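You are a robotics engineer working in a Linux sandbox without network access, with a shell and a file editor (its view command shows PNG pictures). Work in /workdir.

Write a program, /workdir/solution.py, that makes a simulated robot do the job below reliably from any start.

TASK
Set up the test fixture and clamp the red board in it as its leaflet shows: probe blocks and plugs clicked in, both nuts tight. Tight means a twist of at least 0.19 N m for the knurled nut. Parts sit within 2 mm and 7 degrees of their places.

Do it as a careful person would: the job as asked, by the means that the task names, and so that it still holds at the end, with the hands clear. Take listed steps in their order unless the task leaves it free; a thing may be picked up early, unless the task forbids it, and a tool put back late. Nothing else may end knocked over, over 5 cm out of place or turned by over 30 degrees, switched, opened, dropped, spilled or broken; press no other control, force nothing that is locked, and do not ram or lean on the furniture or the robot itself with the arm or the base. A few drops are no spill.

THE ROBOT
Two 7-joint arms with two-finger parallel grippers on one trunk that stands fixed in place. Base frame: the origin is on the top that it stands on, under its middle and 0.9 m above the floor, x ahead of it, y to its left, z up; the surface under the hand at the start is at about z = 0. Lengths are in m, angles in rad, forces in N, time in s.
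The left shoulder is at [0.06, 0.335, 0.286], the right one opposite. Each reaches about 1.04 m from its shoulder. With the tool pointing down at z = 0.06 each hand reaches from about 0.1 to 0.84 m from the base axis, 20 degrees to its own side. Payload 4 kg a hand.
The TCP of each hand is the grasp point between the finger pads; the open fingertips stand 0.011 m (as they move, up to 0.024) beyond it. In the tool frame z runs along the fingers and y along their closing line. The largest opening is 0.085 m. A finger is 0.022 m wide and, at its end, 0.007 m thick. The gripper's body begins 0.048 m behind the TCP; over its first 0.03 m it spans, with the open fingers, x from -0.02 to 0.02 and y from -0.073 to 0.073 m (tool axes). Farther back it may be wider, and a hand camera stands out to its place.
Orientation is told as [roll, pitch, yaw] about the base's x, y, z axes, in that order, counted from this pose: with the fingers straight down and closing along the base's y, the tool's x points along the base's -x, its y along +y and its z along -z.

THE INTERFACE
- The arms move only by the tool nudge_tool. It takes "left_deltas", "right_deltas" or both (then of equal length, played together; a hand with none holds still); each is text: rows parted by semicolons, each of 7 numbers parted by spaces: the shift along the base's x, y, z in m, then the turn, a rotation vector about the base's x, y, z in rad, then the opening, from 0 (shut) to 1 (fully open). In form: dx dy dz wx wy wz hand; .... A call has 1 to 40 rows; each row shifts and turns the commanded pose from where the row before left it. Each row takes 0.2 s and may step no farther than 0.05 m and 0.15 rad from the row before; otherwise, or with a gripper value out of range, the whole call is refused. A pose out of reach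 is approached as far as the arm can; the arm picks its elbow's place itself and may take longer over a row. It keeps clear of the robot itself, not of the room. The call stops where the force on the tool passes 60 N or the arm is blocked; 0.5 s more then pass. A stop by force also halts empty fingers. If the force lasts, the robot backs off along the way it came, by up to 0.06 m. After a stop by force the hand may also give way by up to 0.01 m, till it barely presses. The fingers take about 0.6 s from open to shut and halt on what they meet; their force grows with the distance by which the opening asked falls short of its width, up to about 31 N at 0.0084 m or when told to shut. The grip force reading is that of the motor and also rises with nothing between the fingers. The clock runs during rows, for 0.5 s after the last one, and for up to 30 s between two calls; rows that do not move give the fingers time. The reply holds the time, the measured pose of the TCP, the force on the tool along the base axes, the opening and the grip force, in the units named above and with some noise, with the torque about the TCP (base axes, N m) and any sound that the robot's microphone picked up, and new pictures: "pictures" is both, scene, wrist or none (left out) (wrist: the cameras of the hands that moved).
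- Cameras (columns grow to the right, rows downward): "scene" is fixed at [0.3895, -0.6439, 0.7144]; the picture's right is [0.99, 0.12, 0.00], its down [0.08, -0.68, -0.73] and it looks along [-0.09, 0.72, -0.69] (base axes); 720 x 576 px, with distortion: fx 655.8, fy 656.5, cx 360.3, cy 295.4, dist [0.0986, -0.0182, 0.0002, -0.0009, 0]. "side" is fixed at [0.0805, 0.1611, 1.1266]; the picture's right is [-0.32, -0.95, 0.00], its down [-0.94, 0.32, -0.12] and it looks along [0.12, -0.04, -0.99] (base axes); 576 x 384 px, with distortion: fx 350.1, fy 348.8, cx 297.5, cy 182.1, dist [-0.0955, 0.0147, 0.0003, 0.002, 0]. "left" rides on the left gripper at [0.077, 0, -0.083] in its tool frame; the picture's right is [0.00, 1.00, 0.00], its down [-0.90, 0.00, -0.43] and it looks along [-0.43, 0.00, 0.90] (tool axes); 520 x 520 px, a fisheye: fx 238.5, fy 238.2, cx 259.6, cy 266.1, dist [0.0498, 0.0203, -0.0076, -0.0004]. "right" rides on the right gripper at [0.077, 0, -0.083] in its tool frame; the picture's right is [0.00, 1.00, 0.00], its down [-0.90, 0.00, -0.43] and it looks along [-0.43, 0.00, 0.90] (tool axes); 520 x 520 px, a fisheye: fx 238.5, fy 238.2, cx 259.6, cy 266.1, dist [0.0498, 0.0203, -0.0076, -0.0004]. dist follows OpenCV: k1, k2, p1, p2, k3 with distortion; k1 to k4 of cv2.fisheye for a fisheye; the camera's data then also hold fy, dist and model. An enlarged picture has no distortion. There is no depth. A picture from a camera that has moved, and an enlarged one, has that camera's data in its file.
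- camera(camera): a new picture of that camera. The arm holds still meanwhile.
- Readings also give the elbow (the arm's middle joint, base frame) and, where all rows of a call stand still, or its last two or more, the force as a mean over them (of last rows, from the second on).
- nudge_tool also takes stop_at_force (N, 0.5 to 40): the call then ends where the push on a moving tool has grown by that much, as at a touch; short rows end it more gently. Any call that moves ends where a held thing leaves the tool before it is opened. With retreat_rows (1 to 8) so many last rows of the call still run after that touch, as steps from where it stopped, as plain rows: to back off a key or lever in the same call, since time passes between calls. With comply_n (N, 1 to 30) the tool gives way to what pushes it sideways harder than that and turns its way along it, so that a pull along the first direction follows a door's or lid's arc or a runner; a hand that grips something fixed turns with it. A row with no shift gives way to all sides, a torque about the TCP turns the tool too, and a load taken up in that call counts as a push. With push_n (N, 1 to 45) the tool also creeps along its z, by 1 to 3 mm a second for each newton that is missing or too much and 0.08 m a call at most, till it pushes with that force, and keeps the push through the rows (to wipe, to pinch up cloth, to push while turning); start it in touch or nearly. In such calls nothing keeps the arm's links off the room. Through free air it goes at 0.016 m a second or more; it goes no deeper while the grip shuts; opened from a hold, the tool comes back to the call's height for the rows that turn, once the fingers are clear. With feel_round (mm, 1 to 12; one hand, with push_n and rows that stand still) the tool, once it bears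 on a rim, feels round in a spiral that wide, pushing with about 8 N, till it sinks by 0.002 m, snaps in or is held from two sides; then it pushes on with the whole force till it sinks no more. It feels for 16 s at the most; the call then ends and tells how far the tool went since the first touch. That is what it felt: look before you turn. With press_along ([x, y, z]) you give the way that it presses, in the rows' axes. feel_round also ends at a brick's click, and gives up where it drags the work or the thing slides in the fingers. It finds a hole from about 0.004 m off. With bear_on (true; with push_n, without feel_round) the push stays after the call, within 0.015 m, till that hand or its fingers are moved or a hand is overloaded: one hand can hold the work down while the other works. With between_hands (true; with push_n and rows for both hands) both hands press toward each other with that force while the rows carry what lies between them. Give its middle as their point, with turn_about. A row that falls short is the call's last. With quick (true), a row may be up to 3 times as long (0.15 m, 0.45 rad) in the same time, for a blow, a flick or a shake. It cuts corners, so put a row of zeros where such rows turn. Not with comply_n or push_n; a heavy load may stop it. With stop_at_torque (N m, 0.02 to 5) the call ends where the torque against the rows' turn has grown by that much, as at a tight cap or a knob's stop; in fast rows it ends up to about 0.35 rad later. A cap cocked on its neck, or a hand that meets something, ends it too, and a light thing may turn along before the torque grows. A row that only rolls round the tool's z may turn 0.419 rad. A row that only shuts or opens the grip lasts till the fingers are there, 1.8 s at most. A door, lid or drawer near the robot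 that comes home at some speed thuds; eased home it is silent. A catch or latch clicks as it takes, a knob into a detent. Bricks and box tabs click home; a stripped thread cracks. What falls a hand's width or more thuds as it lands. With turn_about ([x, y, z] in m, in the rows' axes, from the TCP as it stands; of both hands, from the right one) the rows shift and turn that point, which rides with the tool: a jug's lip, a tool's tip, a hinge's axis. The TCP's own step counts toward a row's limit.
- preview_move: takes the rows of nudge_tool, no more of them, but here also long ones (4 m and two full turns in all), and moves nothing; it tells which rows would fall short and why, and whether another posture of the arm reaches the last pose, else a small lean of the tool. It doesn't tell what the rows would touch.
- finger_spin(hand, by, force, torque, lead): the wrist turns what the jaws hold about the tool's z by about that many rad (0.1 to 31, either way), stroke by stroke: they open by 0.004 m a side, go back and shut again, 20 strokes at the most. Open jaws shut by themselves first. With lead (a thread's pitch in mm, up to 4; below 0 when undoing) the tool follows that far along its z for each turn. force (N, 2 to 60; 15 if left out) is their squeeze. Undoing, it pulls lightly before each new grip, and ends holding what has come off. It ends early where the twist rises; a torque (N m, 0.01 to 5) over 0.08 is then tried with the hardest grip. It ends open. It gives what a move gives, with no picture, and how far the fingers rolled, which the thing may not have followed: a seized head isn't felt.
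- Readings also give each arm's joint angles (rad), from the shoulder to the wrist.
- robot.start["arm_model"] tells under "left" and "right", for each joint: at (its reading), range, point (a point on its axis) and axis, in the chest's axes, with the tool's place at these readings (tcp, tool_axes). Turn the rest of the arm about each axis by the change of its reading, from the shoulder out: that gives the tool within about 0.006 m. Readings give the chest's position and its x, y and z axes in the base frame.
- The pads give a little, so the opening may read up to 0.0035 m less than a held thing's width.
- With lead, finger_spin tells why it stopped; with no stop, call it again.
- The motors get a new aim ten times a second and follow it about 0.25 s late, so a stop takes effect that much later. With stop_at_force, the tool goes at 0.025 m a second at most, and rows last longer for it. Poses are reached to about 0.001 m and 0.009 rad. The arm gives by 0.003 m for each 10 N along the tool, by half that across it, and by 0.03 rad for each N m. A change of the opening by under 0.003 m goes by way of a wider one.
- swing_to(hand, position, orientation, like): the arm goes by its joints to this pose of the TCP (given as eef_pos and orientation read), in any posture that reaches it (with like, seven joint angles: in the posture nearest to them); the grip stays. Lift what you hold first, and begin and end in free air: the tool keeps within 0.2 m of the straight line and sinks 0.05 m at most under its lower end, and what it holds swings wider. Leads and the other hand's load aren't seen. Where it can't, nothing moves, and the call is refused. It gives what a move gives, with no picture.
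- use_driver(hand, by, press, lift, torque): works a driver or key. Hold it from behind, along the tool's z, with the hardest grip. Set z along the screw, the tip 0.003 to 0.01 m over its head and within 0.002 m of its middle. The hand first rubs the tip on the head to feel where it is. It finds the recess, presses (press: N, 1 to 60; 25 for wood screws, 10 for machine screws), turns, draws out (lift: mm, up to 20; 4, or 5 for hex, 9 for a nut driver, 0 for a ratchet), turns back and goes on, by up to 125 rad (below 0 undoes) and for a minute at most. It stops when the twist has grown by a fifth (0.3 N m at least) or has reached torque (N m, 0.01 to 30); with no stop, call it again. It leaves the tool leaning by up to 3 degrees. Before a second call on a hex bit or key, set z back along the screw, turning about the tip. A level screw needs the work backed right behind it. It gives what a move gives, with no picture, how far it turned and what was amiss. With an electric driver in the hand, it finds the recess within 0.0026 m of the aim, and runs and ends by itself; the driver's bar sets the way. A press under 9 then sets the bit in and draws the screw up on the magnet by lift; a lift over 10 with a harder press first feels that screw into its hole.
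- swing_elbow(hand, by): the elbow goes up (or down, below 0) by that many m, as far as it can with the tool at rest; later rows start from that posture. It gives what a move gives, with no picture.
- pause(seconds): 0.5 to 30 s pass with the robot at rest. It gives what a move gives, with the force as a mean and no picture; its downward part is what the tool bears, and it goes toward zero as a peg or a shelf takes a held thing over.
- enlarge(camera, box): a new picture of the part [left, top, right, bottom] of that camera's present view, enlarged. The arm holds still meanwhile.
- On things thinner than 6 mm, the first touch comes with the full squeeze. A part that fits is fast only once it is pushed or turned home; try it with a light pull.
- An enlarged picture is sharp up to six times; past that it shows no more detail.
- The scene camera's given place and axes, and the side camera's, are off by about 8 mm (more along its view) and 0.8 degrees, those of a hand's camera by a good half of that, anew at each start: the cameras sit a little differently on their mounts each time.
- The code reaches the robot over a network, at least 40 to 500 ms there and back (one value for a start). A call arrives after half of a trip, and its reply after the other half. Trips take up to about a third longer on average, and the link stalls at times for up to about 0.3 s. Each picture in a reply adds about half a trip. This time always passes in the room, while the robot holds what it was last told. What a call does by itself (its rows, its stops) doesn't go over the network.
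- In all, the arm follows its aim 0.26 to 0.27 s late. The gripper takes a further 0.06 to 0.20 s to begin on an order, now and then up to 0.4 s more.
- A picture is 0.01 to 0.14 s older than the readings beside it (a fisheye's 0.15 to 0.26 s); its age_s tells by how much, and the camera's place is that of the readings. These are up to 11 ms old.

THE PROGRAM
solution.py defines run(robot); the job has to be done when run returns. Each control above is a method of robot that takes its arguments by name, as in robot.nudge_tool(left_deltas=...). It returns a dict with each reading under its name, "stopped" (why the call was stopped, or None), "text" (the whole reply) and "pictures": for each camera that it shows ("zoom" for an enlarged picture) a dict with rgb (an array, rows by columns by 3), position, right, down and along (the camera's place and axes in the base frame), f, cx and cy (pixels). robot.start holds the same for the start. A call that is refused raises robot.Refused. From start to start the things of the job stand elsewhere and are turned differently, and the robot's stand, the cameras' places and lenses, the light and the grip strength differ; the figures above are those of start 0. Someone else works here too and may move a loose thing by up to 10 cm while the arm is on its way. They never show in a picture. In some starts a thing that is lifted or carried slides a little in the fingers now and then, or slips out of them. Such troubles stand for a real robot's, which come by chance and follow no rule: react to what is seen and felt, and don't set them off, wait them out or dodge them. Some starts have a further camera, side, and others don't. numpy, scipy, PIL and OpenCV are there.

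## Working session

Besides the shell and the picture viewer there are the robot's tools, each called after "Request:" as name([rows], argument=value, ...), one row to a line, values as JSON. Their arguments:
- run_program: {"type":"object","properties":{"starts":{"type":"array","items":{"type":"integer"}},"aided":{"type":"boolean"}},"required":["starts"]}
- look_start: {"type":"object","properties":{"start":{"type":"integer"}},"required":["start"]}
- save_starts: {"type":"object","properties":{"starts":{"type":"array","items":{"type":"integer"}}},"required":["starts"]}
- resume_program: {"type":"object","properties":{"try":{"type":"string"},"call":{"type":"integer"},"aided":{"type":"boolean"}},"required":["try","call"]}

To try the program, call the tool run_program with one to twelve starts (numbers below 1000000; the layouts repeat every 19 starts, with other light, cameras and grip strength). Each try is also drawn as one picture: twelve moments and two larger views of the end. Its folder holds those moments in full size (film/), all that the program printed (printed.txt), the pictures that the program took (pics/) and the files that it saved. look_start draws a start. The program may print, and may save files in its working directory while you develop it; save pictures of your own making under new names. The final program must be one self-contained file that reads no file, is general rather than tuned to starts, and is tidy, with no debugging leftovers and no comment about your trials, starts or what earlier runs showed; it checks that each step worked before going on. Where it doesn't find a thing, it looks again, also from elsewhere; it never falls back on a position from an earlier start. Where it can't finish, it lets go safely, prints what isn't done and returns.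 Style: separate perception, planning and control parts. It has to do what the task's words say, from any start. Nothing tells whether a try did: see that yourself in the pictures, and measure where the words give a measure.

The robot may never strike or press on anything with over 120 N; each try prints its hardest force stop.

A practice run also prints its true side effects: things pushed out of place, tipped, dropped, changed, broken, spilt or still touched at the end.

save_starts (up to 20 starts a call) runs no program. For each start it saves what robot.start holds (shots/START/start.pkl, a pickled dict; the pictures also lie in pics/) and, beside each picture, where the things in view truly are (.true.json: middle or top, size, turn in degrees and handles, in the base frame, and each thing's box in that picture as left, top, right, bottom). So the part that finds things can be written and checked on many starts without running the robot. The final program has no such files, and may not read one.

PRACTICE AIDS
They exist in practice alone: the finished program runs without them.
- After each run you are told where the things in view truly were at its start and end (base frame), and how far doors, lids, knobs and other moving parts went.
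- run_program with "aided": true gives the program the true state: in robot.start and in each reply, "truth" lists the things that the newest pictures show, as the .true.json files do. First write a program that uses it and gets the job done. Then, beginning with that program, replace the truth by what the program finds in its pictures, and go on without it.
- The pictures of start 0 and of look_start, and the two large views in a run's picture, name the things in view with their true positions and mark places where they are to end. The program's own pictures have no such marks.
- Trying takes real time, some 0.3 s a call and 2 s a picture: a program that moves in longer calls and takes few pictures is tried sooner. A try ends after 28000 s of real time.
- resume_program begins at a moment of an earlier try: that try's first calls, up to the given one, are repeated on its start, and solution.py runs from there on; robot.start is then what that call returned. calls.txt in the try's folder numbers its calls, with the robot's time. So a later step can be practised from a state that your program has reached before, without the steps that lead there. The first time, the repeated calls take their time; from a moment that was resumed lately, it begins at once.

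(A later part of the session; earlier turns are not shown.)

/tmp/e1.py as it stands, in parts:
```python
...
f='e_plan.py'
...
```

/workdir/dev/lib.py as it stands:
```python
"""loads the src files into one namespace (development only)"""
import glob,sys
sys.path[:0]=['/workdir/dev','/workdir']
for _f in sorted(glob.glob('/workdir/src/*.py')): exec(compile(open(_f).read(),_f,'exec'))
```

Request:
run_program(starts=[46,39,35,29], aided=true)

```text
start 46: the program ran to its end; ended at 1299 s after 553 calls; force stops 0; side effects: none; picture: runs/020_start46/film.png
truly, at the start (base frame, m): test fixture middle [0.362, 0.13, 0.047], turned -90.0 degrees; locating pin middle [0.53, 0.25, 0.016], turned 111.0 degrees; support post middle [0.13, 0.354, 0.012], turned 8.0 degrees; stop sleeve middle [0.315, 0.465, 0.02], turned -41.0 degrees; locating pin middle [0.538, 0.434, 0.016], turned -88.0 degrees; support post middle [0.354, 0.405, 0.016], turned -110.0 degrees; stop sleeve middle [0.507, 0.103, 0.02], turned 30.0 degrees; sensor board middle [0.183, 0.168, 0.007], turned -27.0 degrees; pressure plate middle [0.411, -0.184, 0.026], turned -111.0 degrees; probe block middle [0.52, 0.315, 0.012], turned -71.0 degrees; probe block middle [0.1, 0.396, 0.012], turned -165.0 degrees; probe block middle [0.484, 0.256, 0.012], turned 90.0 degrees; probe block middle [0.076, 0.194, 0.012], turned -109.0 degrees; knurled nut middle [0.499, 0.176, 0.008], turned 2.0 degrees; knurled nut middle [0.415, 0.336, 0.02], turned 1.0 degrees; coding plug middle [0.482, -0.019, 0.016], turned 125.0 degrees
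truly, at the end (base frame, m): test fixture middle [0.362, 0.13, 0.047], turned -90.0 degrees; locating pin middle [0.412, 0.074, 0.043], turned 82.0 degrees; support post middle [0.348, 0.074, 0.039], turned -157.0 degrees; stop sleeve middle [0.38, 0.222, 0.056], turned -88.0 degrees; locating pin middle [0.348, 0.186, 0.043], turned -132.0 degrees; support post middle [0.412, 0.186, 0.039], turned -165.0 degrees; stop sleeve middle [0.38, 0.038, 0.056], turned 18.0 degrees; sensor board middle [0.38, 0.13, 0.059], turned -90.0 degrees; pressure plate middle [0.38, 0.13, 0.08], turned -90.0 degrees; probe block middle [0.399, 0.154, 0.04], turned -90.0 degrees; probe block middle [0.399, 0.106, 0.04], turned 90.0 degrees; probe block middle [0.361, 0.154, 0.04], turned 90.0 degrees; probe block middle [0.361, 0.106, 0.04], turned -90.0 degrees; knurled nut middle [0.38, 0.222, 0.091], turned -34.0 degrees; knurled nut middle [0.38, 0.038, 0.091], turned 115.0 degrees; coding plug middle [0.296, 0.164, 0.044], turned 90.0 degrees
Done: the board is clamped in the fixture.

start 39: the program ran to its end; ended at 1282 s after 478 calls; force stops 0; side effects: none; picture: runs/020_start39/film.png
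truly, at the start (base frame, m): test fixture middle [0.309, 0.199, 0.047], turned -95.0 degrees; locating pin middle [0.144, 0.298, 0.016], turned -96.0 degrees; support post middle [0.136, 0.488, 0.012], turned 79.0 degrees; stop sleeve middle [0.175, 0.254, 0.02], turned -143.0 degrees; locating pin middle [0.442, 0.23, 0.016], turned -118.0 degrees; support post middle [0.194, 0.528, 0.012], turned 176.0 degrees; stop sleeve middle [0.462, 0.19, 0.02], turned 46.0 degrees; sensor board middle [0.265, -0.008, 0.02], turned -90.0 degrees; pressure plate middle [0.511, -0.049, 0.026], turned -179.0 degrees; probe block middle [0.407, 0.554, 0.012], turned 171.0 degrees; probe block middle [0.52, 0.41, 0.012], turned 167.0 degrees; probe block middle [0.13, 0.371, 0.012], turned -148.0 degrees; probe block middle [0.498, 0.48, 0.012], turned 44.0 degrees; knurled nut middle [0.351, 0.354, 0.008], turned 47.0 degrees; knurled nut middle [0.23, 0.347, 0.008], turned 8.0 degrees; coding plug middle [0.125, 0.109, 0.016], turned -148.0 degrees
truly, at the end (base frame, m): test fixture middle [0.309, 0.199, 0.047], turned -95.0 degrees; locating pin middle [0.354, 0.139, 0.043], turned -9.0 degrees; stop sleeve middle [0.319, 0.106, 0.056], turned -163.0 degrees; support post middle [0.29, 0.144, 0.039], turned 127.0 degrees; stop sleeve middle [0.335, 0.289, 0.056], turned 57.0 degrees; sensor board middle [0.327, 0.197, 0.059], turned -95.0 degrees; pressure plate middle [0.327, 0.197, 0.08], turned -95.0 degrees; probe block middle [0.348, 0.22, 0.04], turned 85.0 degrees; probe block middle [0.343, 0.172, 0.04], turned 85.0 degrees; probe block middle [0.31, 0.223, 0.04], turned -95.0 degrees; probe block middle [0.306, 0.175, 0.04], turned -95.0 degrees; knurled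 nut middle [0.318, 0.106, 0.091], turned -42.0 degrees; knurled nut middle [0.335, 0.289, 0.091], turned -31.0 degrees; coding plug middle [0.246, 0.239, 0.044], turned -95.0 degrees; loopback plug middle [0.24, 0.171, 0.044], turned -95.0 degrees; board rest middle [0.265, -0.04, 0.007], turned -90.0 degrees
Done: the board is clamped in the fixture.

start 35: the program ran to its end; ended at 497 s after 290 calls; force stops 0; side effects: none; picture: runs/020_start35/film.png
truly, at the start (base frame, m): test fixture middle [0.29, 0.192, 0.047], turned 92.0 degrees; locating pin middle [0.451, 0.263, 0.016], turned 33.0 degrees; support post middle [0.297, 0.335, 0.012], turned -74.0 degrees; stop sleeve middle [0.219, 0.367, 0.02], turned 95.0 degrees; locating pin middle [0.54, 0.511, 0.016], turned 129.0 degrees; support post middle [0.401, 0.345, 0.012], turned 104.0 degrees; stop sleeve middle [0.371, 0.58, 0.02], turned 123.0 degrees; sensor board middle [0.15, -0.128, 0.02], turned 89.0 degrees; pressure plate middle [0.497, -0.077, 0.026], turned -15.0 degrees; probe block middle [0.428, 0.307, 0.012], turned 139.0 degrees; probe block middle [0.133, 0.445, 0.012], turned 172.0 degrees; probe block middle [0.445, 0.142, 0.012], turned 34.0 degrees; probe block middle [0.585, 0.511, 0.012], turned 38.0 degrees; knurled nut middle [0.202, 0.428, 0.008], turned 4.0 degrees; knurled nut middle [0.359, 0.396, 0.021], turned 134.0 degrees; coding plug middle [0.466, 0.094, 0.016], turned 96.0 degrees
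truly, at the end (base frame, m): test fixture middle [0.29, 0.192, 0.047], turned 92.0 degrees; locating pin middle [0.451, 0.263, 0.016], turned 33.0 degrees; support post middle [0.297, 0.335, 0.012], turned -74.0 degrees; stop sleeve middle [0.219, 0.367, 0.02], turned 95.0 degrees; locating pin middle [0.54, 0.511, 0.016], turned 129.0 degrees; support post middle [0.401, 0.345, 0.012], turned 104.0 degrees; stop sleeve middle [0.371, 0.58, 0.02], turned 123.0 degrees; sensor board middle [0.15, -0.128, 0.02], turned 89.0 degrees; pressure plate middle [0.497, -0.077, 0.026], turned -15.0 degrees; probe block middle [0.254, 0.166, 0.04], turned 92.0 degrees; probe block middle [0.252, 0.214, 0.04], turned 93.0 degrees; probe block middle [0.446, 0.178, 0.008], turned 91.0 degrees; probe block middle [0.585, 0.511, 0.012], turned 38.0 degrees; knurled nut middle [0.202, 0.428, 0.008], turned 4.0 degrees; knurled nut middle [0.359, 0.396, 0.021], turned 134.0 degrees; coding plug middle [0.466, 0.094, 0.016], turned 96.0 degrees
Stopped (blue probe block: there is no way to grip it).
Not done: blue probe block, orange probe block, front locating pin, back locating pin, back support post, front support post, red board, left stop sleeve, right stop sleeve, pressure plate, left knurled nut, right knurled nut, purple plug, white plug.

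start 29: the program ran to its end; ended at 1845 s after 593 calls; force stops 0; side effects: none; picture: runs/020_start29/film.png
truly, at the start (base frame, m): test fixture middle [0.328, 0.454, 0.047], turned -90.0 degrees; locating pin middle [0.1, 0.571, 0.016], turned -128.0 degrees; support post middle [0.115, 0.531, 0.012], turned 159.0 degrees; stop sleeve middle [0.466, 0.647, 0.02], turned 95.0 degrees; locating pin middle [0.05, 0.685, 0.016], turned -166.0 degrees; support post middle [0.39, 0.771, 0.012], turned -133.0 degrees; stop sleeve middle [0.013, 0.564, 0.02], turned -29.0 degrees; sensor board middle [0.16, 0.192, 0.02], turned 79.0 degrees; pressure plate middle [0.324, 0.193, 0.026], turned -85.0 degrees; probe block middle [0.077, 0.745, 0.012], turned 162.0 degrees; probe block middle [0.443, 0.698, 0.012], turned -158.0 degrees; probe block middle [0.168, 0.428, 0.012], turned 156.0 degrees; probe block middle [-0.004, 0.614, 0.012], turned -115.0 degrees; knurled nut middle [0.403, 0.602, 0.008], turned -19.0 degrees; knurled nut middle [0.195, 0.757, 0.008], turned -50.0 degrees; coding plug middle [0.149, 0.306, 0.016], turned -93.0 degrees
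truly, at the end (base frame, m): test fixture middle [0.328, 0.453, 0.047], turned -90.0 degrees; locating pin middle [0.377, 0.397, 0.043], turned 173.0 degrees; support post middle [0.314, 0.397, 0.039], turned 145.0 degrees; stop sleeve middle [0.347, 0.545, 0.056], turned 99.0 degrees; locating pin middle [0.314, 0.509, 0.043], turned 138.0 degrees; support post middle [0.378, 0.509, 0.039], turned -163.0 degrees; stop sleeve middle [0.345, 0.361, 0.056], turned -119.0 degrees; sensor board middle [0.345, 0.453, 0.059], turned -90.0 degrees; pressure plate middle [0.346, 0.453, 0.08], turned -91.0 degrees; probe block middle [0.365, 0.477, 0.04], turned 89.0 degrees; probe block middle [0.364, 0.429, 0.04], turned 90.0 degrees; probe block middle [0.327, 0.477, 0.04], turned 90.0 degrees; probe block middle [0.326, 0.429, 0.04], turned -90.0 degrees; knurled nut middle [0.345, 0.361, 0.091], turned -77.0 degrees; knurled nut middle [0.346, 0.545, 0.091], turned -111.0 degrees; coding plug middle [0.149, 0.306, 0.016], turned -93.0 degrees
Stopped (purple plug: the fixture is not where it was).
Not done: purple plug, white plug.
```

```bash
cd /workdir && python3 dev/show.py '020_*' odd | cut -c1-150 | head -120; python3 dev/show.py '020_*' 'NUT ROLL'
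```

```text
== 020_start29
[45 49s] TROUBLE there is no clear route for the left hand
[114 193s] TROUBLE the fingers missed it
[120 203s] TROUBLE it is not where it was
[398 1064s] PLAN purple plug R STAGE 1.36 lean 18 18 w 34.0 short 0 real 1763
[413 1124s] TROUBLE the fixture is not where it was
[414 1128s] PLAN purple plug R STAGE 1.36 lean 18 18 w 34.0 short 0 real 1833
[427 1180s] TROUBLE the fixture is not where it was
[428 1185s] PLAN purple plug R STAGE 1.36 lean 18 18 w 34.0 short 0 real 1947
[441 1239s] TROUBLE the fixture is not where it was
[441 1239s] PLAN purple plug R STAGE 1.36 lean 18 18 w 34.0 short 0 real 2068
[455 1295s] TROUBLE the fixture is not where it was
[455 1295s] PLAN purple plug R STAGE 1.36 lean 18 18 w 34.0 short 0 real 2144
[468 1346s] TROUBLE the fixture is not where it was
[469 1351s] PLAN purple plug R STAGE 1.36 lean 18 18 w 34.0 short 0 real 2228
[482 1406s] TROUBLE the fixture is not where it was
[482 1406s] PLAN purple plug R STAGE 1.36 lean 18 18 w 34.0 short 0 real 2310
[496 1461s] TROUBLE the fixture is not where it was
[496 1461s] PLAN purple plug R STAGE 1.36 lean 18 18 w 34.0 short 0 real 2389
[509 1514s] TROUBLE the fixture is not where it was
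[510 1519s] PLAN purple plug R STAGE 1.36 lean 18 18 w 34.0 short 0 real 2462
[523 1571s] TROUBLE the fixture is not where it was
[523 1571s] PLAN purple plug R STAGE 1.36 lean 18 18 w 34.0 short 0 real 2526
[537 1625s] TROUBLE the fixture is not where it was
[537 1625s] PLAN purple plug R STAGE 1.36 lean 18 18 w 34.0 short 0 real 2587
[550 1676s] TROUBLE the fixture is not where it was
[551 1682s] PLAN purple plug R STAGE 1.36 lean 18 18 w 34.0 short 0 real 2651
[564 1732s] TROUBLE the fixture is not where it was
[564 1732s] PLAN purple plug R STAGE 1.36 lean 18 18 w 34.0 short 0 real 2722
[577 1785s] TROUBLE the fixture is not where it was
[577 1785s] PLAN purple plug R STAGE 1.36 lean 18 18 w 34.0 short 0 real 2785
[590 1838s] TROUBLE the fixture is not where it was
[591 1842s] TROUBLE purple plug: the fixture is not where it was
[593 1844s] END real 2831
== 020_start35
[123 184s] l 14 [290.3 167.1 84.2] F [0.7, -0.6, -0.9] w 0.0 row 14 (left hand): the held thing left the tool
[123 184s] TROUBLE the left hand was stopped on its way
[151 217s] again blue probe block
[151 217s] PLAN blue probe block None
[151 217s] TROUBLE there is no way to grip it
[201 301s] drive False heights [10.9 5.7 4.9] moved [7.1 -7.7 -6.] [0.8 -0.2 -2.5]
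[214 333s] again blue probe block
[218 339s] again blue probe block
[222 348s] again blue probe block
[222 348s] PLAN blue probe block L STAGE 3.56 lean 62 45 w 29.7 short 0 real 694
[227 365s] again blue probe block
[227 365s] PLAN blue probe block R STAGE 1.03 lean 29 9 w 29.7 short 0 real 724
[232 387s] again blue probe block
[232 387s] PLAN blue probe block R STAGE 1.14 lean 38 9 w 29.7 short 0 real 749
[246 419s] again blue probe block
[246 419s] PLAN blue probe block R STAGE 0.39 lean 0 0 w 29.7 short 0 real 784
[259 443s] again blue probe block
[259 443s] PLAN blue probe block R STAGE 0.39 lean 0 0 w 29.7 short 0 real 808
[271 464s] again blue probe block
[271 464s] PLAN blue probe block R STAGE 0.39 lean 0 0 w 29.7 short 0 real 837
[275 471s] again blue probe block
[275 471s] PLAN blue probe block R STAGE 0.4 lean 0 0 w 29.7 short 0 real 850
[287 492s] again blue probe block
[287 492s] TROUBLE blue probe block: there is no way to grip it
[290 497s] END real 878
== 020_start39
[288 596s] r 17 [453.3 62.5 169.9] F [-1.2, 1.9, 0.5] w 0.0004 heard: thud | row 9 (right hand): the held thing left the tool
[288 596s] TROUBLE the right hand was stopped on its way
[322 653s] drive False heights [21.9 16.6 11.6] moved [0.2 0.5 -10.3] [-1.7 0 0.2]
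[478 1281s] END real 2241
== 020_start46
[92 119s] PLAN yellow probe block L STAGE 3.28 lean 45 45 w 33.6 short 0 real 397
[104 151s] again yellow probe block
[157 243s] TROUBLE the fingers missed it
[163 255s] TROUBLE it is not where it was
[235 398s] l 4 [138.9 358.9 81.6] F [0.1, 0.5, -0.2] w 0.0208 left hand out of reach, approached as far as the arm can: row 1 (row 1: the arm would me
[236 399s] l 7 {'stop_at_force': 6} [138.6 359.1 73.6] F [0.2, -1.0, 0.3] w 0.0208 left hand out of reach, approached as far as the arm can: row 2 (ro
[236 399s] TROUBLE the fingers met something
[237 400s] l 5 [138.5 359.1 78.6] F [0.3, -0.1, 0.1] w 0.0208 left hand out of reach, approached as far as the arm can: row 1 (row 1: the arm would me
[241 413s] r 5 [138.9 343.7 104.5] F [-1.4, 0.0, -0.2] w 0.0207 right hand out of reach, approached as far as the arm can: row 3 (row 3: the arm would
[241 413s] TROUBLE the right hand was stopped on its way
[368 823s] again right knurled nut
[384 874s] again right knurled nut
[388 881s] TROUBLE it is not where it was
[406 896s] PLAN right knurled nut R STAGE 0.52 lean 0 0 w 15.2 short 0 real 1589
[418 925s] again right knurled nut
[418 925s] PLAN right knurled nut R STAGE 1.39 lean 45 45 w 26.0 short 0 real 1624
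[432 960s] again right knurled nut
[485 1225s] again white plug
[553 1298s] END real 2385
== 020_start29
== 020_start35
== 020_start39
[435 1223s] NUT ROLL 0.1/0.20/-25.0 -0.8/0.26/-26.0 -2.0/0.21/-27.0 -3.0/0.19/-28.0 -4.1/0.27/-29.0 -5.3/0.31/-30.0 -6.3/0.37/-31.0 F [-2.8, -1.3, 0.5] 38.7
[473 1273s] NUT ROLL -0.1/0.00/-44.0 -1.3/0.02/-44.0 -2.4/-0.11/-44.0 -3.7/-0.03/-44.0 -5.1/-0.02/-44.0 -5.9/-0.02/-44.0 -7.1/-0.18/-43.0 -8.4/-0.09/-43.0 -9.4/-0.11/-43.0 -10.8/-0.08/-43.0 -12.0/-0.17/-42.0 -12.9/0.00/-42.0 -13.9/0.10/-42.0 -14.8/0.10/-42.0 F [-0.9, 0.2, 0.6] 39.1
== 020_start46
[525 1269s] NUT ROLL -0.0/-0.15/-30.0 -1.2/-0.10/-30.0 -2.4/0.00/-30.0 -3.6/-0.06/-30.0 -4.9/-0.17/-30.0 -5.7/0.01/-30.0 -6.7/0.02/-30.0 -7.6/0.21/-30.0 -8.8/0.14/-30.0 -10.0/0.23/-31.0 -11.1/0.30/-32.0 -12.0/0.25/-32.0 -13.1/0.30/-33.0 -14.3/0.24/-34.0 F [-0.8, -0.7, 1.6] 31.4
[548 1292s] NUT ROLL 0.2/0.15/119.0 -0.9/0.17/118.0 -2.1/0.08/117.0 -3.2/0.22/117.0 -4.4/0.17/116.0 -5.5/0.36/116.0 -6.7/0.37/115.0 F [1.0, 1.3, 0.4] 31.6
```

```bash
cd /workdir && python3 dev/show.py 020_start29 0 125 | cut -c1-220 | head -50; python3 dev/show.py 020_start29 395 430 | cut -c1-220; cat dev/kept.py; ls runs/020_start29/pics | sed -n '1,400p' | tr '\n' ' ' | cut -c1-200
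```

```text
== 020_start29
[45 49s] TROUBLE there is no clear route for the left hand
[63 61s] calib [(([2. , 3.8, -9.]), ([-6.3, -9.3, -4.6])), (([0., 0., 0.]), ([0., 0., 0.]))] [3.1 -6.6 0] [0 0 -0.] n 6
[63 61s] NOTE n 15 lost ['red board']
[63 61s] PLAN red probe block L seat 0.21 lean 0 0 w 15.8 short 0 real 285
[73 114s] calib [(([0.5, 5.6, -9.8]), ([0.4, -4.3, -3.3]))] [-0.1 0 0] [0 0 -0.] n 5
[73 114s] again red probe block
[73 114s] PLAN red probe block L seat 0.21 lean 0 0 w 15.8 short 0 real 324
[77 121s] confirm v001 0.9 [0.6 -0.2 0] [0 0 0.] at [77.3 744.5 9.5] tilt 0 true[-0.3 0.5 2.5] t0
[80 127s] took w 16.0 of 15.8 [0.5 0 0.2]
[82 132s] fixture v002 0.73 230 [-0.2 -0.4 0.3] [0 0 -0.]
[83 132s] held v003 0.83 66 [-1.2 -0.3 0.1] [0 -0.4 0] true[0.1 1.8 2.2] t0
[87 144s] l 5 push25 f3 [365.1 477. 62.] F [0.2, 0.6, 0.3] w 0.016 went: [-0.0004, -0.0011, -0.0076] | heard: snap | row 5 (left hand): SANK
[87 144s] drive True heights [11. 7.1 -0.5] moved [-0.5 -0.6 -11.5] [-1.2 -0.1 -0.5]
[90 147s] fixture v004 0.85 134 [0.3 -0.5 0.2] [0 0 -0.1]
[90 147s] seated? v005 0.86 79 [0 -0.1 0] [0 -0.1 0] true[-0.2 1.6 2.2] t0
[90 147s] SEATED red probe block
[90 147s] PLAN yellow probe block L seat 0.25 lean 0 0 w 15.8 short 0 real 367
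[94 154s] confirm v006 0.78 [-0.7 -0.2 0] [0 0 0.3] at [442.7 697.6 9.5] tilt 0 true[0.3 0.4 2.5] t0
[97 160s] took w 15.9 of 15.8 [-0.7 0 0.9]
[99 165s] fixture v007 0.74 207 [0.1 1.5 0.2] [0 0 0.]
[100 165s] held v008 0.8 66 [-1.1 -0.3 0] [0. 0.6 0] true[-0.4 -0.7 2.3] t0
[103 172s] l 5 push25 f [365.3 429.2 62.5] F [-6.3, 0.7, 26.6] w 0.0159 heard: snap
[103 172s] drive True heights [11.8 1.5 -0.6] moved [-0.2 0.5 -12.4] [0.1 0.1 -0.1]
[107 177s] fixture v009 0.78 105 [0. 0.3 0.2] [0 0 0.]
[107 177s] seated? v010 0.88 80 [0.1 -0.1 0] [0 0 0.] true[-0.2 -0.2 2.2] t0
[107 177s] SEATED yellow probe block
[107 177s] PLAN blue probe block L seat 1.88 lean 27 27 w 29.7 short 0 real 404
[111 186s] confirm v011 0.7 [-0.2 0 0] [0 0 -0.4] at [167.4 427.7 9.5] tilt 0 true[0.6 0.3 2.5] t0
[114 193s] TROUBLE the fingers missed it
[116 196s] PLAN blue probe block L seat 2.73 lean 36 36 w 15.8 short 0 real 422
[120 203s] confirm v012 0.0 [-4.5 -0.6 0] [0 0 -0.7] at [162.9 427.1 9.5] tilt 0 true?
[120 203s] TROUBLE it is not where it was
== 020_start29
[398 1064s] fixture v071 0.53 129 [-0.7 0.1 0] [0 0 -0.2]
[398 1064s] seated? v072 0.72 93 [0.3 -0.3 0] [0 0 -0.] true[0 -0.6 -0.6] t0
[398 1064s] SEATED right knurled nut
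[398 1064s] PLAN purple plug R STAGE 1.36 lean 18 18 w 34.0 short 0 real 1763
[410 1120s] calib [(([-4.5, 2. , 2.6]), ([-2.7, 0.9, -0.6]))] [1.2 -0.6 0] [0 0 -0.4] n 2
[413 1124s] fixture v073 0.38 657 [-3.8 -0.6 0] [0 0 -0.6]
[413 1124s] TROUBLE the fixture is not where it was
[414 1128s] PLAN purple plug R STAGE 1.36 lean 18 18 w 34.0 short 0 real 1833
[424 1176s] calib [(([-0.5, 0.8, -1.]), ([-0.2, -1.9, -1.1]))] [-0.2 -5. 0] [0 0 -0.6] n 1
[427 1180s] fixture v074 0.22 738 [1.6 0.4 0] [0 0 -0.1]
[427 1180s] TROUBLE the fixture is not where it was
[428 1185s] PLAN purple plug R STAGE 1.36 lean 18 18 w 34.0 short 0 real 1947
"""loads the views that the hooks kept (development only)"""
from lib import *
import pickle,glob,re
np.set_printoptions(precision=2,suppress=True,linewidth=200)
def mm(v): return np.round(np.asarray(v)*1000,1)
def dpose(a,b): return f"{mm(a[:3,3]-b[:3,3])} {np.round(np.degrees(turn_vector(a[:3,:3]@b[:3,:3].T)),1)}"
KN={'plug':PLUG,'nut':NUT,'pin':PIN,'plate':PLATE,'block':BLOCK,'board':BOARD,'sleeve':SLEEVE,'post':POST}
KNAME={v:k for k,v in KN.items()}
def cover_shape(b,r):
    for k in KN.values():
        if len(b)==len(k.shape.boxes) and len(r)==len(k.shape.rounds) and np.allclose(b,k.shape.boxes,atol=1e-3) and np.allclose(r,k.shape.rounds,atol=1e-3): return k.shape
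    if not len(b)+len(r): return Shape(panes=[(0,0,0,1,1,1)])
    return Shape(boxes=b/MM,rounds=r/MM,pitch=50)
def unpack(d):
    g=d['given']; pic=dict(position=g[:3,3],right=g[:3,0],down=g[:3,1],along=g[:3,2],f=d['focal'][0],fy=d['focal'][1],cx=d['centre'][0],cy=d['centre'][1],rgb=cv2.imdecode(d['png'],1))
    if d['fisheye'] is not None: pic.update(model='fisheye',dist=d['fisheye'])
    v=View(pic,cover=[(cover_shape(b,r),p) for b,r,p in d['cover']],white=d['white']); v.pose=d['pose']; return v
def load(f):
    if not f.endswith('.pkl'):
        run,k=f.split(':'); f=glob.glob(f'/workdir/runs/{run.replace("_","_start")}/v{int(k):03d}_*.pkl')[0]
    d=pickle.load(open(f,'rb')); d['views']=[unpack(v) for v in d['views']]; d['file']=f
    d['tag']=f.split('/')[-2].replace('start','')+':'+f.split('/')[-1][1:4]
    if 'kind' in d: d['kind']=KN[d['kind']]
    return d
def drawn(v,items,size=400,label=''):
    im=np.clip((v.rgb/max(v.white.max(),np.percentile(v.rgb,98)))**0.75*235,0,255).astype(np.uint8); k=size/len(im); im=cv2.resize(im,(size,size),interpolation=cv2.INTER_AREA)
    for (shape,pose),c in zip(items,[(0,255,0),(255,0,255),(0,160,255)]):
        for u in Outline(v,shape,pose).pixels: cv2.circle(im,(int(((u[0]+.5)*k-.5)*16),int(((u[1]+.5)*k-.5)*16)),15,c,-1,cv2.LINE_AA,4)
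    cv2.putText(im,label,(3,14),0,0.45,(255,255,0),1,cv2.LINE_AA); return im
def sheet(ims,cols=3,name='/workdir/dev/a.png'):
    ims=list(ims)+[0*ims[0]]*(-len(ims)%cols)
    cv2.imwrite(name,np.vstack([np.hstack(ims[i:i+cols]) for i in range(0,len(ims),cols)])[...,::-1])
if __name__=='__main__':
    import sys; ims=[]
    for a in sys.argv[1:]:
        d=load(a); shape=d['kind'].shape if 'kind' in d else FIXTURE
        ims+=[drawn(v,[(shape,d['fit']),(shape,d['pose'])],label=d['tag']) for v in d['views']]
    sheet(ims)
000_left.json 000_left.png 000_right.json 000_right.png 000_scene.json 000_scene.png 000_side.json 000_side.png 003_left.json 003_left.png 004_zoom.json 004_zoom.png 005_zoom.json 005_zoom.png 006_zoo
```

```bash
cd /workdir && ls runs/020_start29/pics | grep png | awk -F_ '$1>=398 && $1<=428' | tr '\n' ' '; cat dev/sheet.py; cd dev; python3 - <<'EOF'
import cv2,glob,numpy as np
fs=[f for f in sorted(glob.glob('/workdir/runs/020_start29/pics/*.png')) if 398<int(f.split('/')[-1][:3])<=413]
ims=[cv2.resize(cv2.imread(f),(330,330)) for f in fs][:8]
ims+=[0*ims[0]]*(-len(ims)%4)
cv2.imwrite('a.png',np.vstack([np.hstack(ims[i:i+4]) for i in range(0,len(ims),4)]))
EOF
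```

```text
399_zoom.png 404_zoom.png 405_zoom.png 419_zoom.png 421_zoom.png 423_zoom.png 428_zoom.png import cv2,numpy as np
def sheet(ims,out,cols=4,size=460,names=None):
    L=[]
    for i,im in enumerate(ims):
        im=np.ascontiguousarray(im[...,::-1]); s=size/max(im.shape[:2]); im=cv2.resize(im,None,fx=s,fy=s,interpolation=cv2.INTER_AREA if s<1 else cv2.INTER_CUBIC)
        t=np.zeros((size,size,3),np.uint8); t[:im.shape[0],:im.shape[1]]=im[:size,:size]
        if names: cv2.putText(t,str(names[i]),(4,16),0,0.5,(0,255,0),1)
        L.append(t)
    while len(L)%cols: L.append(L[0]*0)
    cv2.imwrite(out,np.vstack([np.hstack(L[i:i+cols]) for i in range(0,len(L),cols)]))
```

View /workdir/dev/a.png

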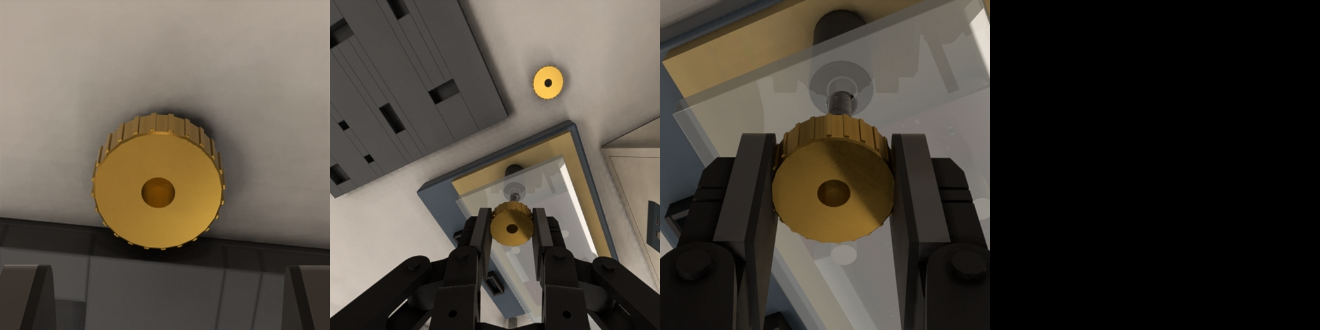

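```bash
cd /workdir/dev; python3 - <<'EOF'
import cv2,glob,numpy as np
fs=[f for f in sorted(glob.glob('/workdir/runs/020_start29/pics/*.png'))]
print([f[-12:-4] for f in fs[-16:]])
ims=[cv2.resize(cv2.imread(f),(330,330)) for f in fs[-9:-1]]
cv2.imwrite('a.png',np.vstack([np.hstack(ims[i:i+4]) for i in range(0,len(ims),4)]))
EOF
```

```text
['618_zoom', '621_zoom', '623_zoom', '625_zoom', '627_zoom', '629_zoom', '31_right', '632_zoom', '634_zoom', '636_zoom', '638_zoom', '641_zoom', '643_zoom', '45_right', '646_zoom', '649_zoom']
```

View /workdir/dev/a.png

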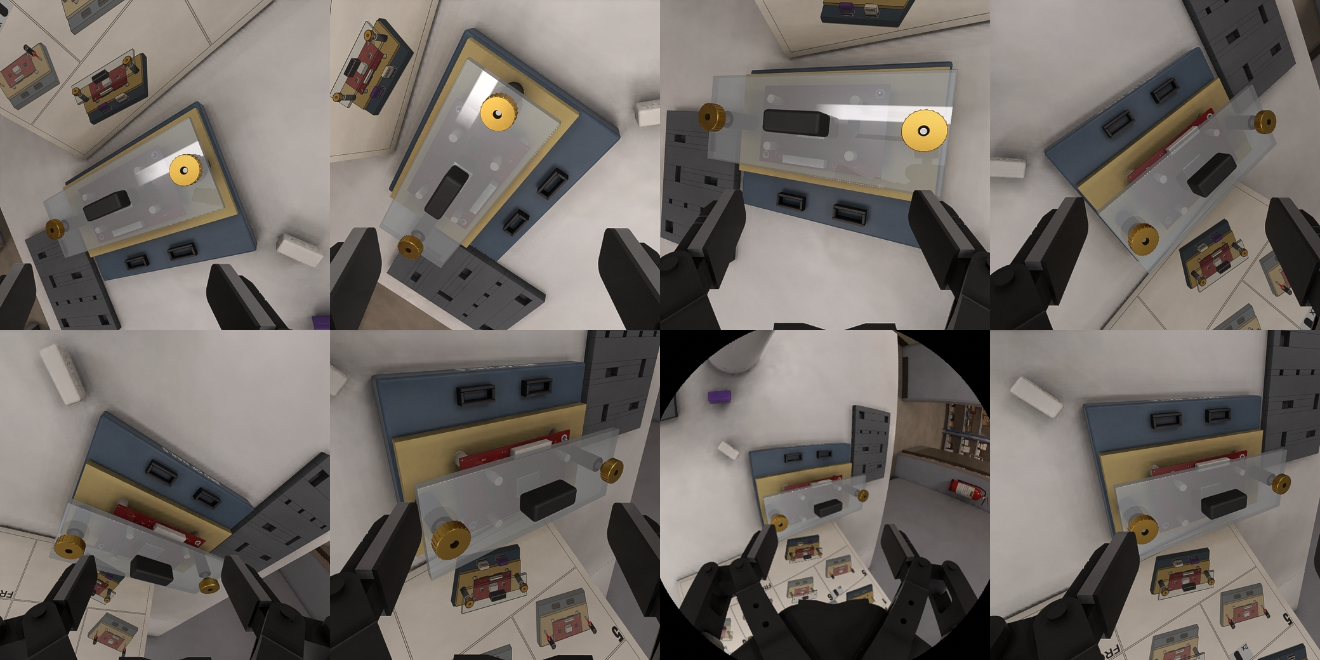

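```bash
cd /workdir && python3 dev/show.py 020_start35 108 290 | cut -c1-200 | grep -v "fixture v"
```

```text
== 020_start35
[108 155s] held v008 0.72 91 [-1.9 0.7 1.5] [-0.1 0.1 0.2] true[2.3 1.3 2.7] t0
[111 165s] l 5 push25 f3 [261.2 214.4 62.1] F [0.9, 0.3, 0.4] w 0.0299 went: [-0.0024, -0.0002, -0.0078] | heard: snap | row 5 (left hand): SANK
[111 165s] drive True heights [10.8 7.4 -0.4] moved [-2.2 -0.2 -11.2] [0.1 -0.1 -0.2]
[114 168s] seated? v010 0.71 78 [0.2 0 0] [0 0 -0.] true[0.6 0.9 2.2] t0
[114 168s] SEATED yellow probe block
[114 168s] PLAN blue probe block L seat 0.39 lean 0 0 w 15.8 short 0 real 407
[118 173s] confirm v011 0.78 [0 -0.2 0] [0 0 0.1] at [444.5 140.9 9.5] tilt 0 true[0.5 1.1 2.5] t0
[122 180s] took w 16.3 of 15.8 [-0.9 0 -0.3]
[123 184s] l 14 [290.3 167.1 84.2] F [0.7, -0.6, -0.9] w 0.0 row 14 (left hand): the held thing left the tool
[123 184s] TROUBLE the left hand was stopped on its way
[147 206s] NOTE blue-block:0.31 n 1 lost []
[147 206s] PLAN blue probe block L seat 1.48 lean 29 18 w 29.7 short 0 real 478
[151 217s] confirm v012 0.52 [7.6 2.5 22.3] [5.1 -157.1 9.4] at [342. 156.6 33.7] tilt 146 true[-2. -0.6 4.3] t146
[151 217s] again blue probe block
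[151 217s] PLAN blue probe block None
[151 217s] TROUBLE there is no way to grip it
[176 247s] NOTE blue-block:0.33 n 1 lost []
[176 247s] PLAN blue probe block R seat 1.09 lean 4 18 w 29.7 short 0 real 547
[187 271s] calib [(([4.9, -0.1, 6.6]), ([-1.9, -0.1, -2.8]))] [1.2 0.1 0] [0. 0 0.2] n 5
[187 271s] again blue probe block
[187 271s] PLAN blue probe block R seat 1.18 lean 30 9 w 29.7 short 0 real 576
[191 278s] confirm v013 0.52 [5.2 -0.8 -0.1] [-0.7 -0.9 -0.3] at [345.4 155.4 32.5] tilt 20 true[-5.4 0.6 5.5] t146
[194 284s] took w 30.1 of 29.7 [1.5 0 0]
[197 286s] held v015 0.36 103 [0.4 -0.4 0] [-0.1 0.6 0.2] true[-7.3 0.1 3.4] t127
[201 301s] r 5 push25 f3 [296.2 159.4 69.] F [0.3, 3.4, 6.6] w 0.0301 went: [0.0079, -0.0081, -0.0009]
[201 301s] drive False heights [10.9 5.7 4.9] moved [7.1 -7.7 -6.] [0.8 -0.2 -2.5]
[205 304s] held v017 0.44 103 [0.2 0 0] [0 0.3 -0.1] true[-7.1 0.7 3.7] t127
[209 327s] r 5 push25 f4 [290.6 165.2 66.8] F [9.8, -5.3, 8.5] w 0.0301 went: [0.0011, -0.0023, -0.0029]
[211 329s] r 6 {'stop_at_force': 3} [289.7 166.7 62.3] F [0.8, -0.5, 2.5] w 0.0301 row 2 (right hand): the force on the tool changed by as much as was asked; the commanded pose now lies on the row's l
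[211 329s] drive True heights [10.8 5.7 2.6 -2.4] moved [0.5 -0.4 -12.7] [-3.3 -0.6 -1.]
[214 333s] seated? v019 0.35 80 [0.8 -2. 0] [0 0 -0.1] true[-3.6 -0.4 8.2] t133
[214 333s] again blue probe block
[214 333s] PLAN blue probe block R seat 0.5 lean 6 9 w 15.8 short 0 real 662
[218 339s] seated? v021 0.32 157 [-0.2 -0.2 0] [0 0 -1.] true[-3.4 -0.4 8.2] t133
[218 339s] confirm v022 0.49 [1.3 -3.5 1.1] [-4.2 -9.6 -0.9] at [293.8 162.1 36.9] tilt 12 true[-4.8 3.9 9.1] t133
[218 339s] again blue probe block
[218 339s] PLAN blue probe block R seat 1.24 lean 8 9 w 29.7 short 0 real 675
[222 348s] seated? v024 0.29 166 [0.3 -1.9 0] [0 0 -0.5] true[-3.1 -0.5 8.2] t133
[222 348s] confirm v025 0.57 [-15.1 4.6 18.9] [5. 115.5 -12.3] at [289.4 164.9 43.9] tilt 106 true[-0.4 1.1 2.1] t133
[222 348s] again blue probe block
[222 348s] PLAN blue probe block L STAGE 3.56 lean 62 45 w 29.7 short 0 real 694
[227 365s] confirm v026 0.65 [-1.3 0 5.8] [-1.8 21.3 -1.] at [286.4 164.7 46.6] tilt 128 true[2.6 1.3 -0.6] t133
[227 365s] again blue probe block
[227 365s] PLAN blue probe block R STAGE 1.03 lean 29 9 w 29.7 short 0 real 724
[232 387s] confirm v027 0.82 [2.9 0.4 1.] [1.1 8.8 -0.3] at [288.3 165.2 46.5] tilt 136 true[0.7 0.8 -0.5] t133
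[232 387s] again blue probe block
[232 387s] PLAN blue probe block R STAGE 1.14 lean 38 9 w 29.7 short 0 real 749
[236 401s] confirm v028 0.67 [-0.5 -0.2 0.6] [-1.3 -1.7 0.3] at [288. 164.9 47.3] tilt 135 true[1. 1.1 -1.3] t133
[240 408s] took w 30.3 of 29.7 [-0.1 0 0]
[246 419s] again blue probe block
[246 419s] PLAN blue probe block R STAGE 0.39 lean 0 0 w 29.7 short 0 real 784
[250 427s] confirm v029 0.63 [0.6 -0.5 -1.8] [-0.1 0.2 -0.1] at [439.1 174.3 7.9] tilt 90 true[1.9 1.7 0.1] t90
[254 434s] took w 30.2 of 29.7 [-0.1 0 0.2]
[259 443s] again blue probe block
[259 443s] PLAN blue probe block R STAGE 0.39 lean 0 0 w 29.7 short 0 real 808
[263 449s] confirm v030 0.72 [-1.2 -0.9 -3.] [-0.1 0 0.2] at [440. 173.8 7.9] tilt 90 true[3. 1.2 0.1] t90
[266 455s] took w 30.1 of 29.7 [-0.8 0 0.2]
[271 464s] again blue probe block
[271 464s] PLAN blue probe block R STAGE 0.39 lean 0 0 w 29.7 short 0 real 837
[275 471s] confirm v031 0.7 [3.1 -1.5 -4.3] [-0.2 0.1 1.4] at [445.3 175. 7.9] tilt 90 true[1.7 2. 0.1] t90
[275 471s] again blue probe block
[275 471s] PLAN blue probe block R STAGE 0.4 lean 0 0 w 29.7 short 0 real 850
[279 479s] confirm v032 0.64 [0.1 0.1 0] [0. 0 0.1] at [445.5 175.1 7.9] tilt 90 true[1.5 1.9 0.1] t90
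[282 484s] took w 30.0 of 29.7 [-0.5 0 0.5]
[287 492s] again blue probe block
[287 492s] TROUBLE blue probe block: there is no way to grip it
[290 497s] END real 878
```

```bash
cd /workdir && python3 dev/show.py 020_start39 280 335 | cut -c1-200 | grep -v "fixture v"; python3 dev/show.py 020_start46 222 275 -j| cut -c1-260 | grep -v "fixture v"
```

```text
== 020_start39
[280 580s] seated? v055 0.86 88 [1. -0.8 0] [0 0 -0.] true[1.3 -0.2 0.1] t0
[280 580s] SEATED right stop sleeve
[280 580s] PLAN pressure plate R seat 0.15 lean 0 0 w 16.3 short 0 real 975
[284 586s] confirm v056 0.6 [-0.7 0.1 0] [0 0 -0.] at [510.3 -49.2 25.9] tilt 0 true[0.7 0.2 0.1] t0
[287 593s] took w 18.1 of 16.3 [-0.3 0 0.4]
[288 596s] r 17 [453.3 62.5 169.9] F [-1.2, 1.9, 0.5] w 0.0004 heard: thud | row 9 (right hand): the held thing left the tool
[288 596s] TROUBLE the right hand was stopped on its way
[308 622s] NOTE dark-plate:0.47 n 1 lost []
[308 622s] PLAN pressure plate L seat 0.14 lean 0 0 w 16.3 short 0 real 1028
[313 633s] confirm v057 0.47 [0.2 1.2 0] [0 0 -0.1] at [437.4 64.4 25.9] tilt 0 true[-0.4 -1.4 0.1] t0
[316 640s] took w 18.0 of 16.3 [-0.4 0 1.]
[319 644s] held v059 0.4 256 [-0.9 -0.8 0] [0 0.1 -0.1] true[0.9 0.4 0.5] t0
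[322 653s] l 5 push8 f3 [328.7 200.3 124.] F [0.5, 1.1, -2.8] w 0.018 went: [-0.0005, 0.0008, -0.0051] | row 5 (left hand): SANK
[322 653s] drive False heights [21.9 16.6 11.6] moved [0.2 0.5 -10.3] [-1.7 0 0.2]
[326 656s] held v061 0.44 248 [-1.7 0.3 0] [0 -2. -0.1] true[0.8 0.6 0.2] t3
[329 667s] l 5 push8 f4 [327.3 200.1 111.9] F [-0.1, 0.8, -1.4] w 0.018 went: [-0.0018, -0.0002, -0.0192] | row 5 (left hand): SANK
[329 667s] drive True heights [21.2 18.9 -0.6] moved [-1.4 -0.1 -21.8] [-6. -0.1 -1.]
[332 670s] seated? v063 0.59 274 [-0.1 -0.3 0] [0 0 -0.1] true[-0.3 -1.4 0.1] t0
[332 670s] SEATED pressure plate
[332 670s] PLAN left knurled nut R seat 0.09 lean 0 0 w 26.0 short 0 real 1090
== 020_start46
[224 370s] held v031 0.63 77 [-1.2 0.1 0] [0 -0.3 0] true[-0.2 -0.7 1.5] t0
[227 382s] l 5 push10 f3 [411.3 74.2 62.2] F [0.0, 0.5, 0.7] w 0.0118 [0.438, 0.649, -0.29, 1.892, 0.326, 0.625, 0.719] went: [-0.0014, 0.0, 0.0001] | row 5 (left hand): SANK
[227 382s] drive True heights [12.2 3.3 0.3] moved [-1.5 0.7 -11.9] [0.1 -1.6 0.8]
[230 385s] seated? v033 0.58 96 [-0.5 -0.4 0] [0 0 0.] true[-0.7 -0.2 1.2] t0
[230 385s] SEATED back locating pin
[230 385s] PLAN back support post L seat 1.51 lean 45 45 w 12.0 short 0 real 752
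[234 396s] confirm v034 0.78 [0.7 0.1 0] [0 0 0.] at [130.2 353.8 12.3] tilt 0 true[-0.2 0.2 -0.3] t0
[235 398s] l 4 [138.9 358.9 81.6] F [0.1, 0.5, -0.2] w 0.0208 [-0.25, 0.684, 0.187, 2.344, -0.106, 0.913, 0.148] left hand out of reach, approached as far as the arm can: row 1 (row 1: the arm would meet the robot's body; short by 0.009 m and 0.0 rad)
[236 399s] l 7 {'stop_at_force': 6} [138.6 359.1 73.6] F [0.2, -1.0, 0.3] w 0.0208 [-0.253, 0.71, 0.182, 2.346, -0.112, 0.887, 0.152] left hand out of reach, approached as far as the arm can: row 2 (row 2: the arm would meet the robot's body; short by 0.009 m 
[236 399s] TROUBLE the fingers met something
[237 400s] l 5 [138.5 359.1 78.6] F [0.3, -0.1, 0.1] w 0.0208 [-0.251, 0.693, 0.185, 2.346, -0.108, 0.902, 0.15] left hand out of reach, approached as far as the arm can: row 1 (row 1: the arm would meet the robot's body; short by 0.011 m and 0.0 rad)
[237 400s] PLAN back support post R seat 1.75 lean 27 27 w 12.0 short 0 real 771
[241 413s] r 5 [138.9 343.7 104.5] F [-1.4, 0.0, -0.2] w 0.0207 [1.257, 1.26, 0.005, 0.421, -0.449, 1.628, -1.21] right hand out of reach, approached as far as the arm can: row 3 (row 3: the arm would meet the robot's body; short by 0.019 m and 0.0 rad)
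[241 413s] TROUBLE the right hand was stopped on its way
[242 415s] PLAN back support post L seat 0.24 lean 17 9 w 12.0 short 0 real 790
[247 429s] confirm v035 0.91 [-0.3 -0.2 1.2] [-0.8 0.9 0.1] at [354. 404.7 16.5] tilt 9 true[0 0.3 -0.5] t9
[250 434s] took w 12.1 of 12.0 [-0.2 0 0.4]
[253 437s] held v037 0.66 56 [-2.4 0.1 0.4] [0.1 0.1 0] true[0.9 -1.4 1.4] t1
[256 443s] l 5 push10 f3 [411.3 187.9 62.9] F [0.1, 1.2, 1.3] w 0.0115 [0.358, 0.621, -0.148, 1.936, 0.274, 0.737, 0.428] went: [-0.0001, 0.0002, -0.0069] | row 5 (left hand): SANK
[256 443s] drive True heights [11.8 6. -0.9] moved [-0.6 0.5 -12.7] [0. 0 0.]
[259 446s] seated? v039 0.75 67 [0.4 -0.5 0] [0 0 -0.] true[-0.5 -0.3 -0.3] t0
[259 446s] SEATED back support post
[259 446s] PLAN front support post L seat 1.5 lean 45 45 w 12.0 short 0 real 833
[263 455s] confirm v040 0.72 [0.3 0 0] [0 0 -0.] at [130.5 353.8 12.3] tilt 0 true[-0.5 0.2 -0.3] t0
[266 461s] took w 11.7 of 12.0 [0 0 0.4]
[269 468s] held v042 0.67 62 [-4.8 0.4 4.6] [-0.1 -1. 0.1] true[-5.6 -3.3 0.3] t0
[272 478s] l 5 push10 f3 [338.2 68.7 62.8] F [-0.1, -0.9, 1.7] w 0.0117 [1.084, 0.826, -0.346, 2.061, 1.175, 1.117, 0.209] went: [0.0028, 0.0034, -0.009] | row 5 (left hand): SANK
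[272 478s] drive True heights [12.1 9. -0.2] moved [2.8 3.3 -12.3] [0 -0.7 0.2]
[275 481s] seated? v044 0.72 67 [0.1 1. 0] [0.1 -0.1 0] true[-1.8 -0.3 -0.3] t0
[275 481s] SEATED front support post
[275 481s] PLAN red board R seat 0.24 lean 0 0 w 20.5 short 0 real 876
```

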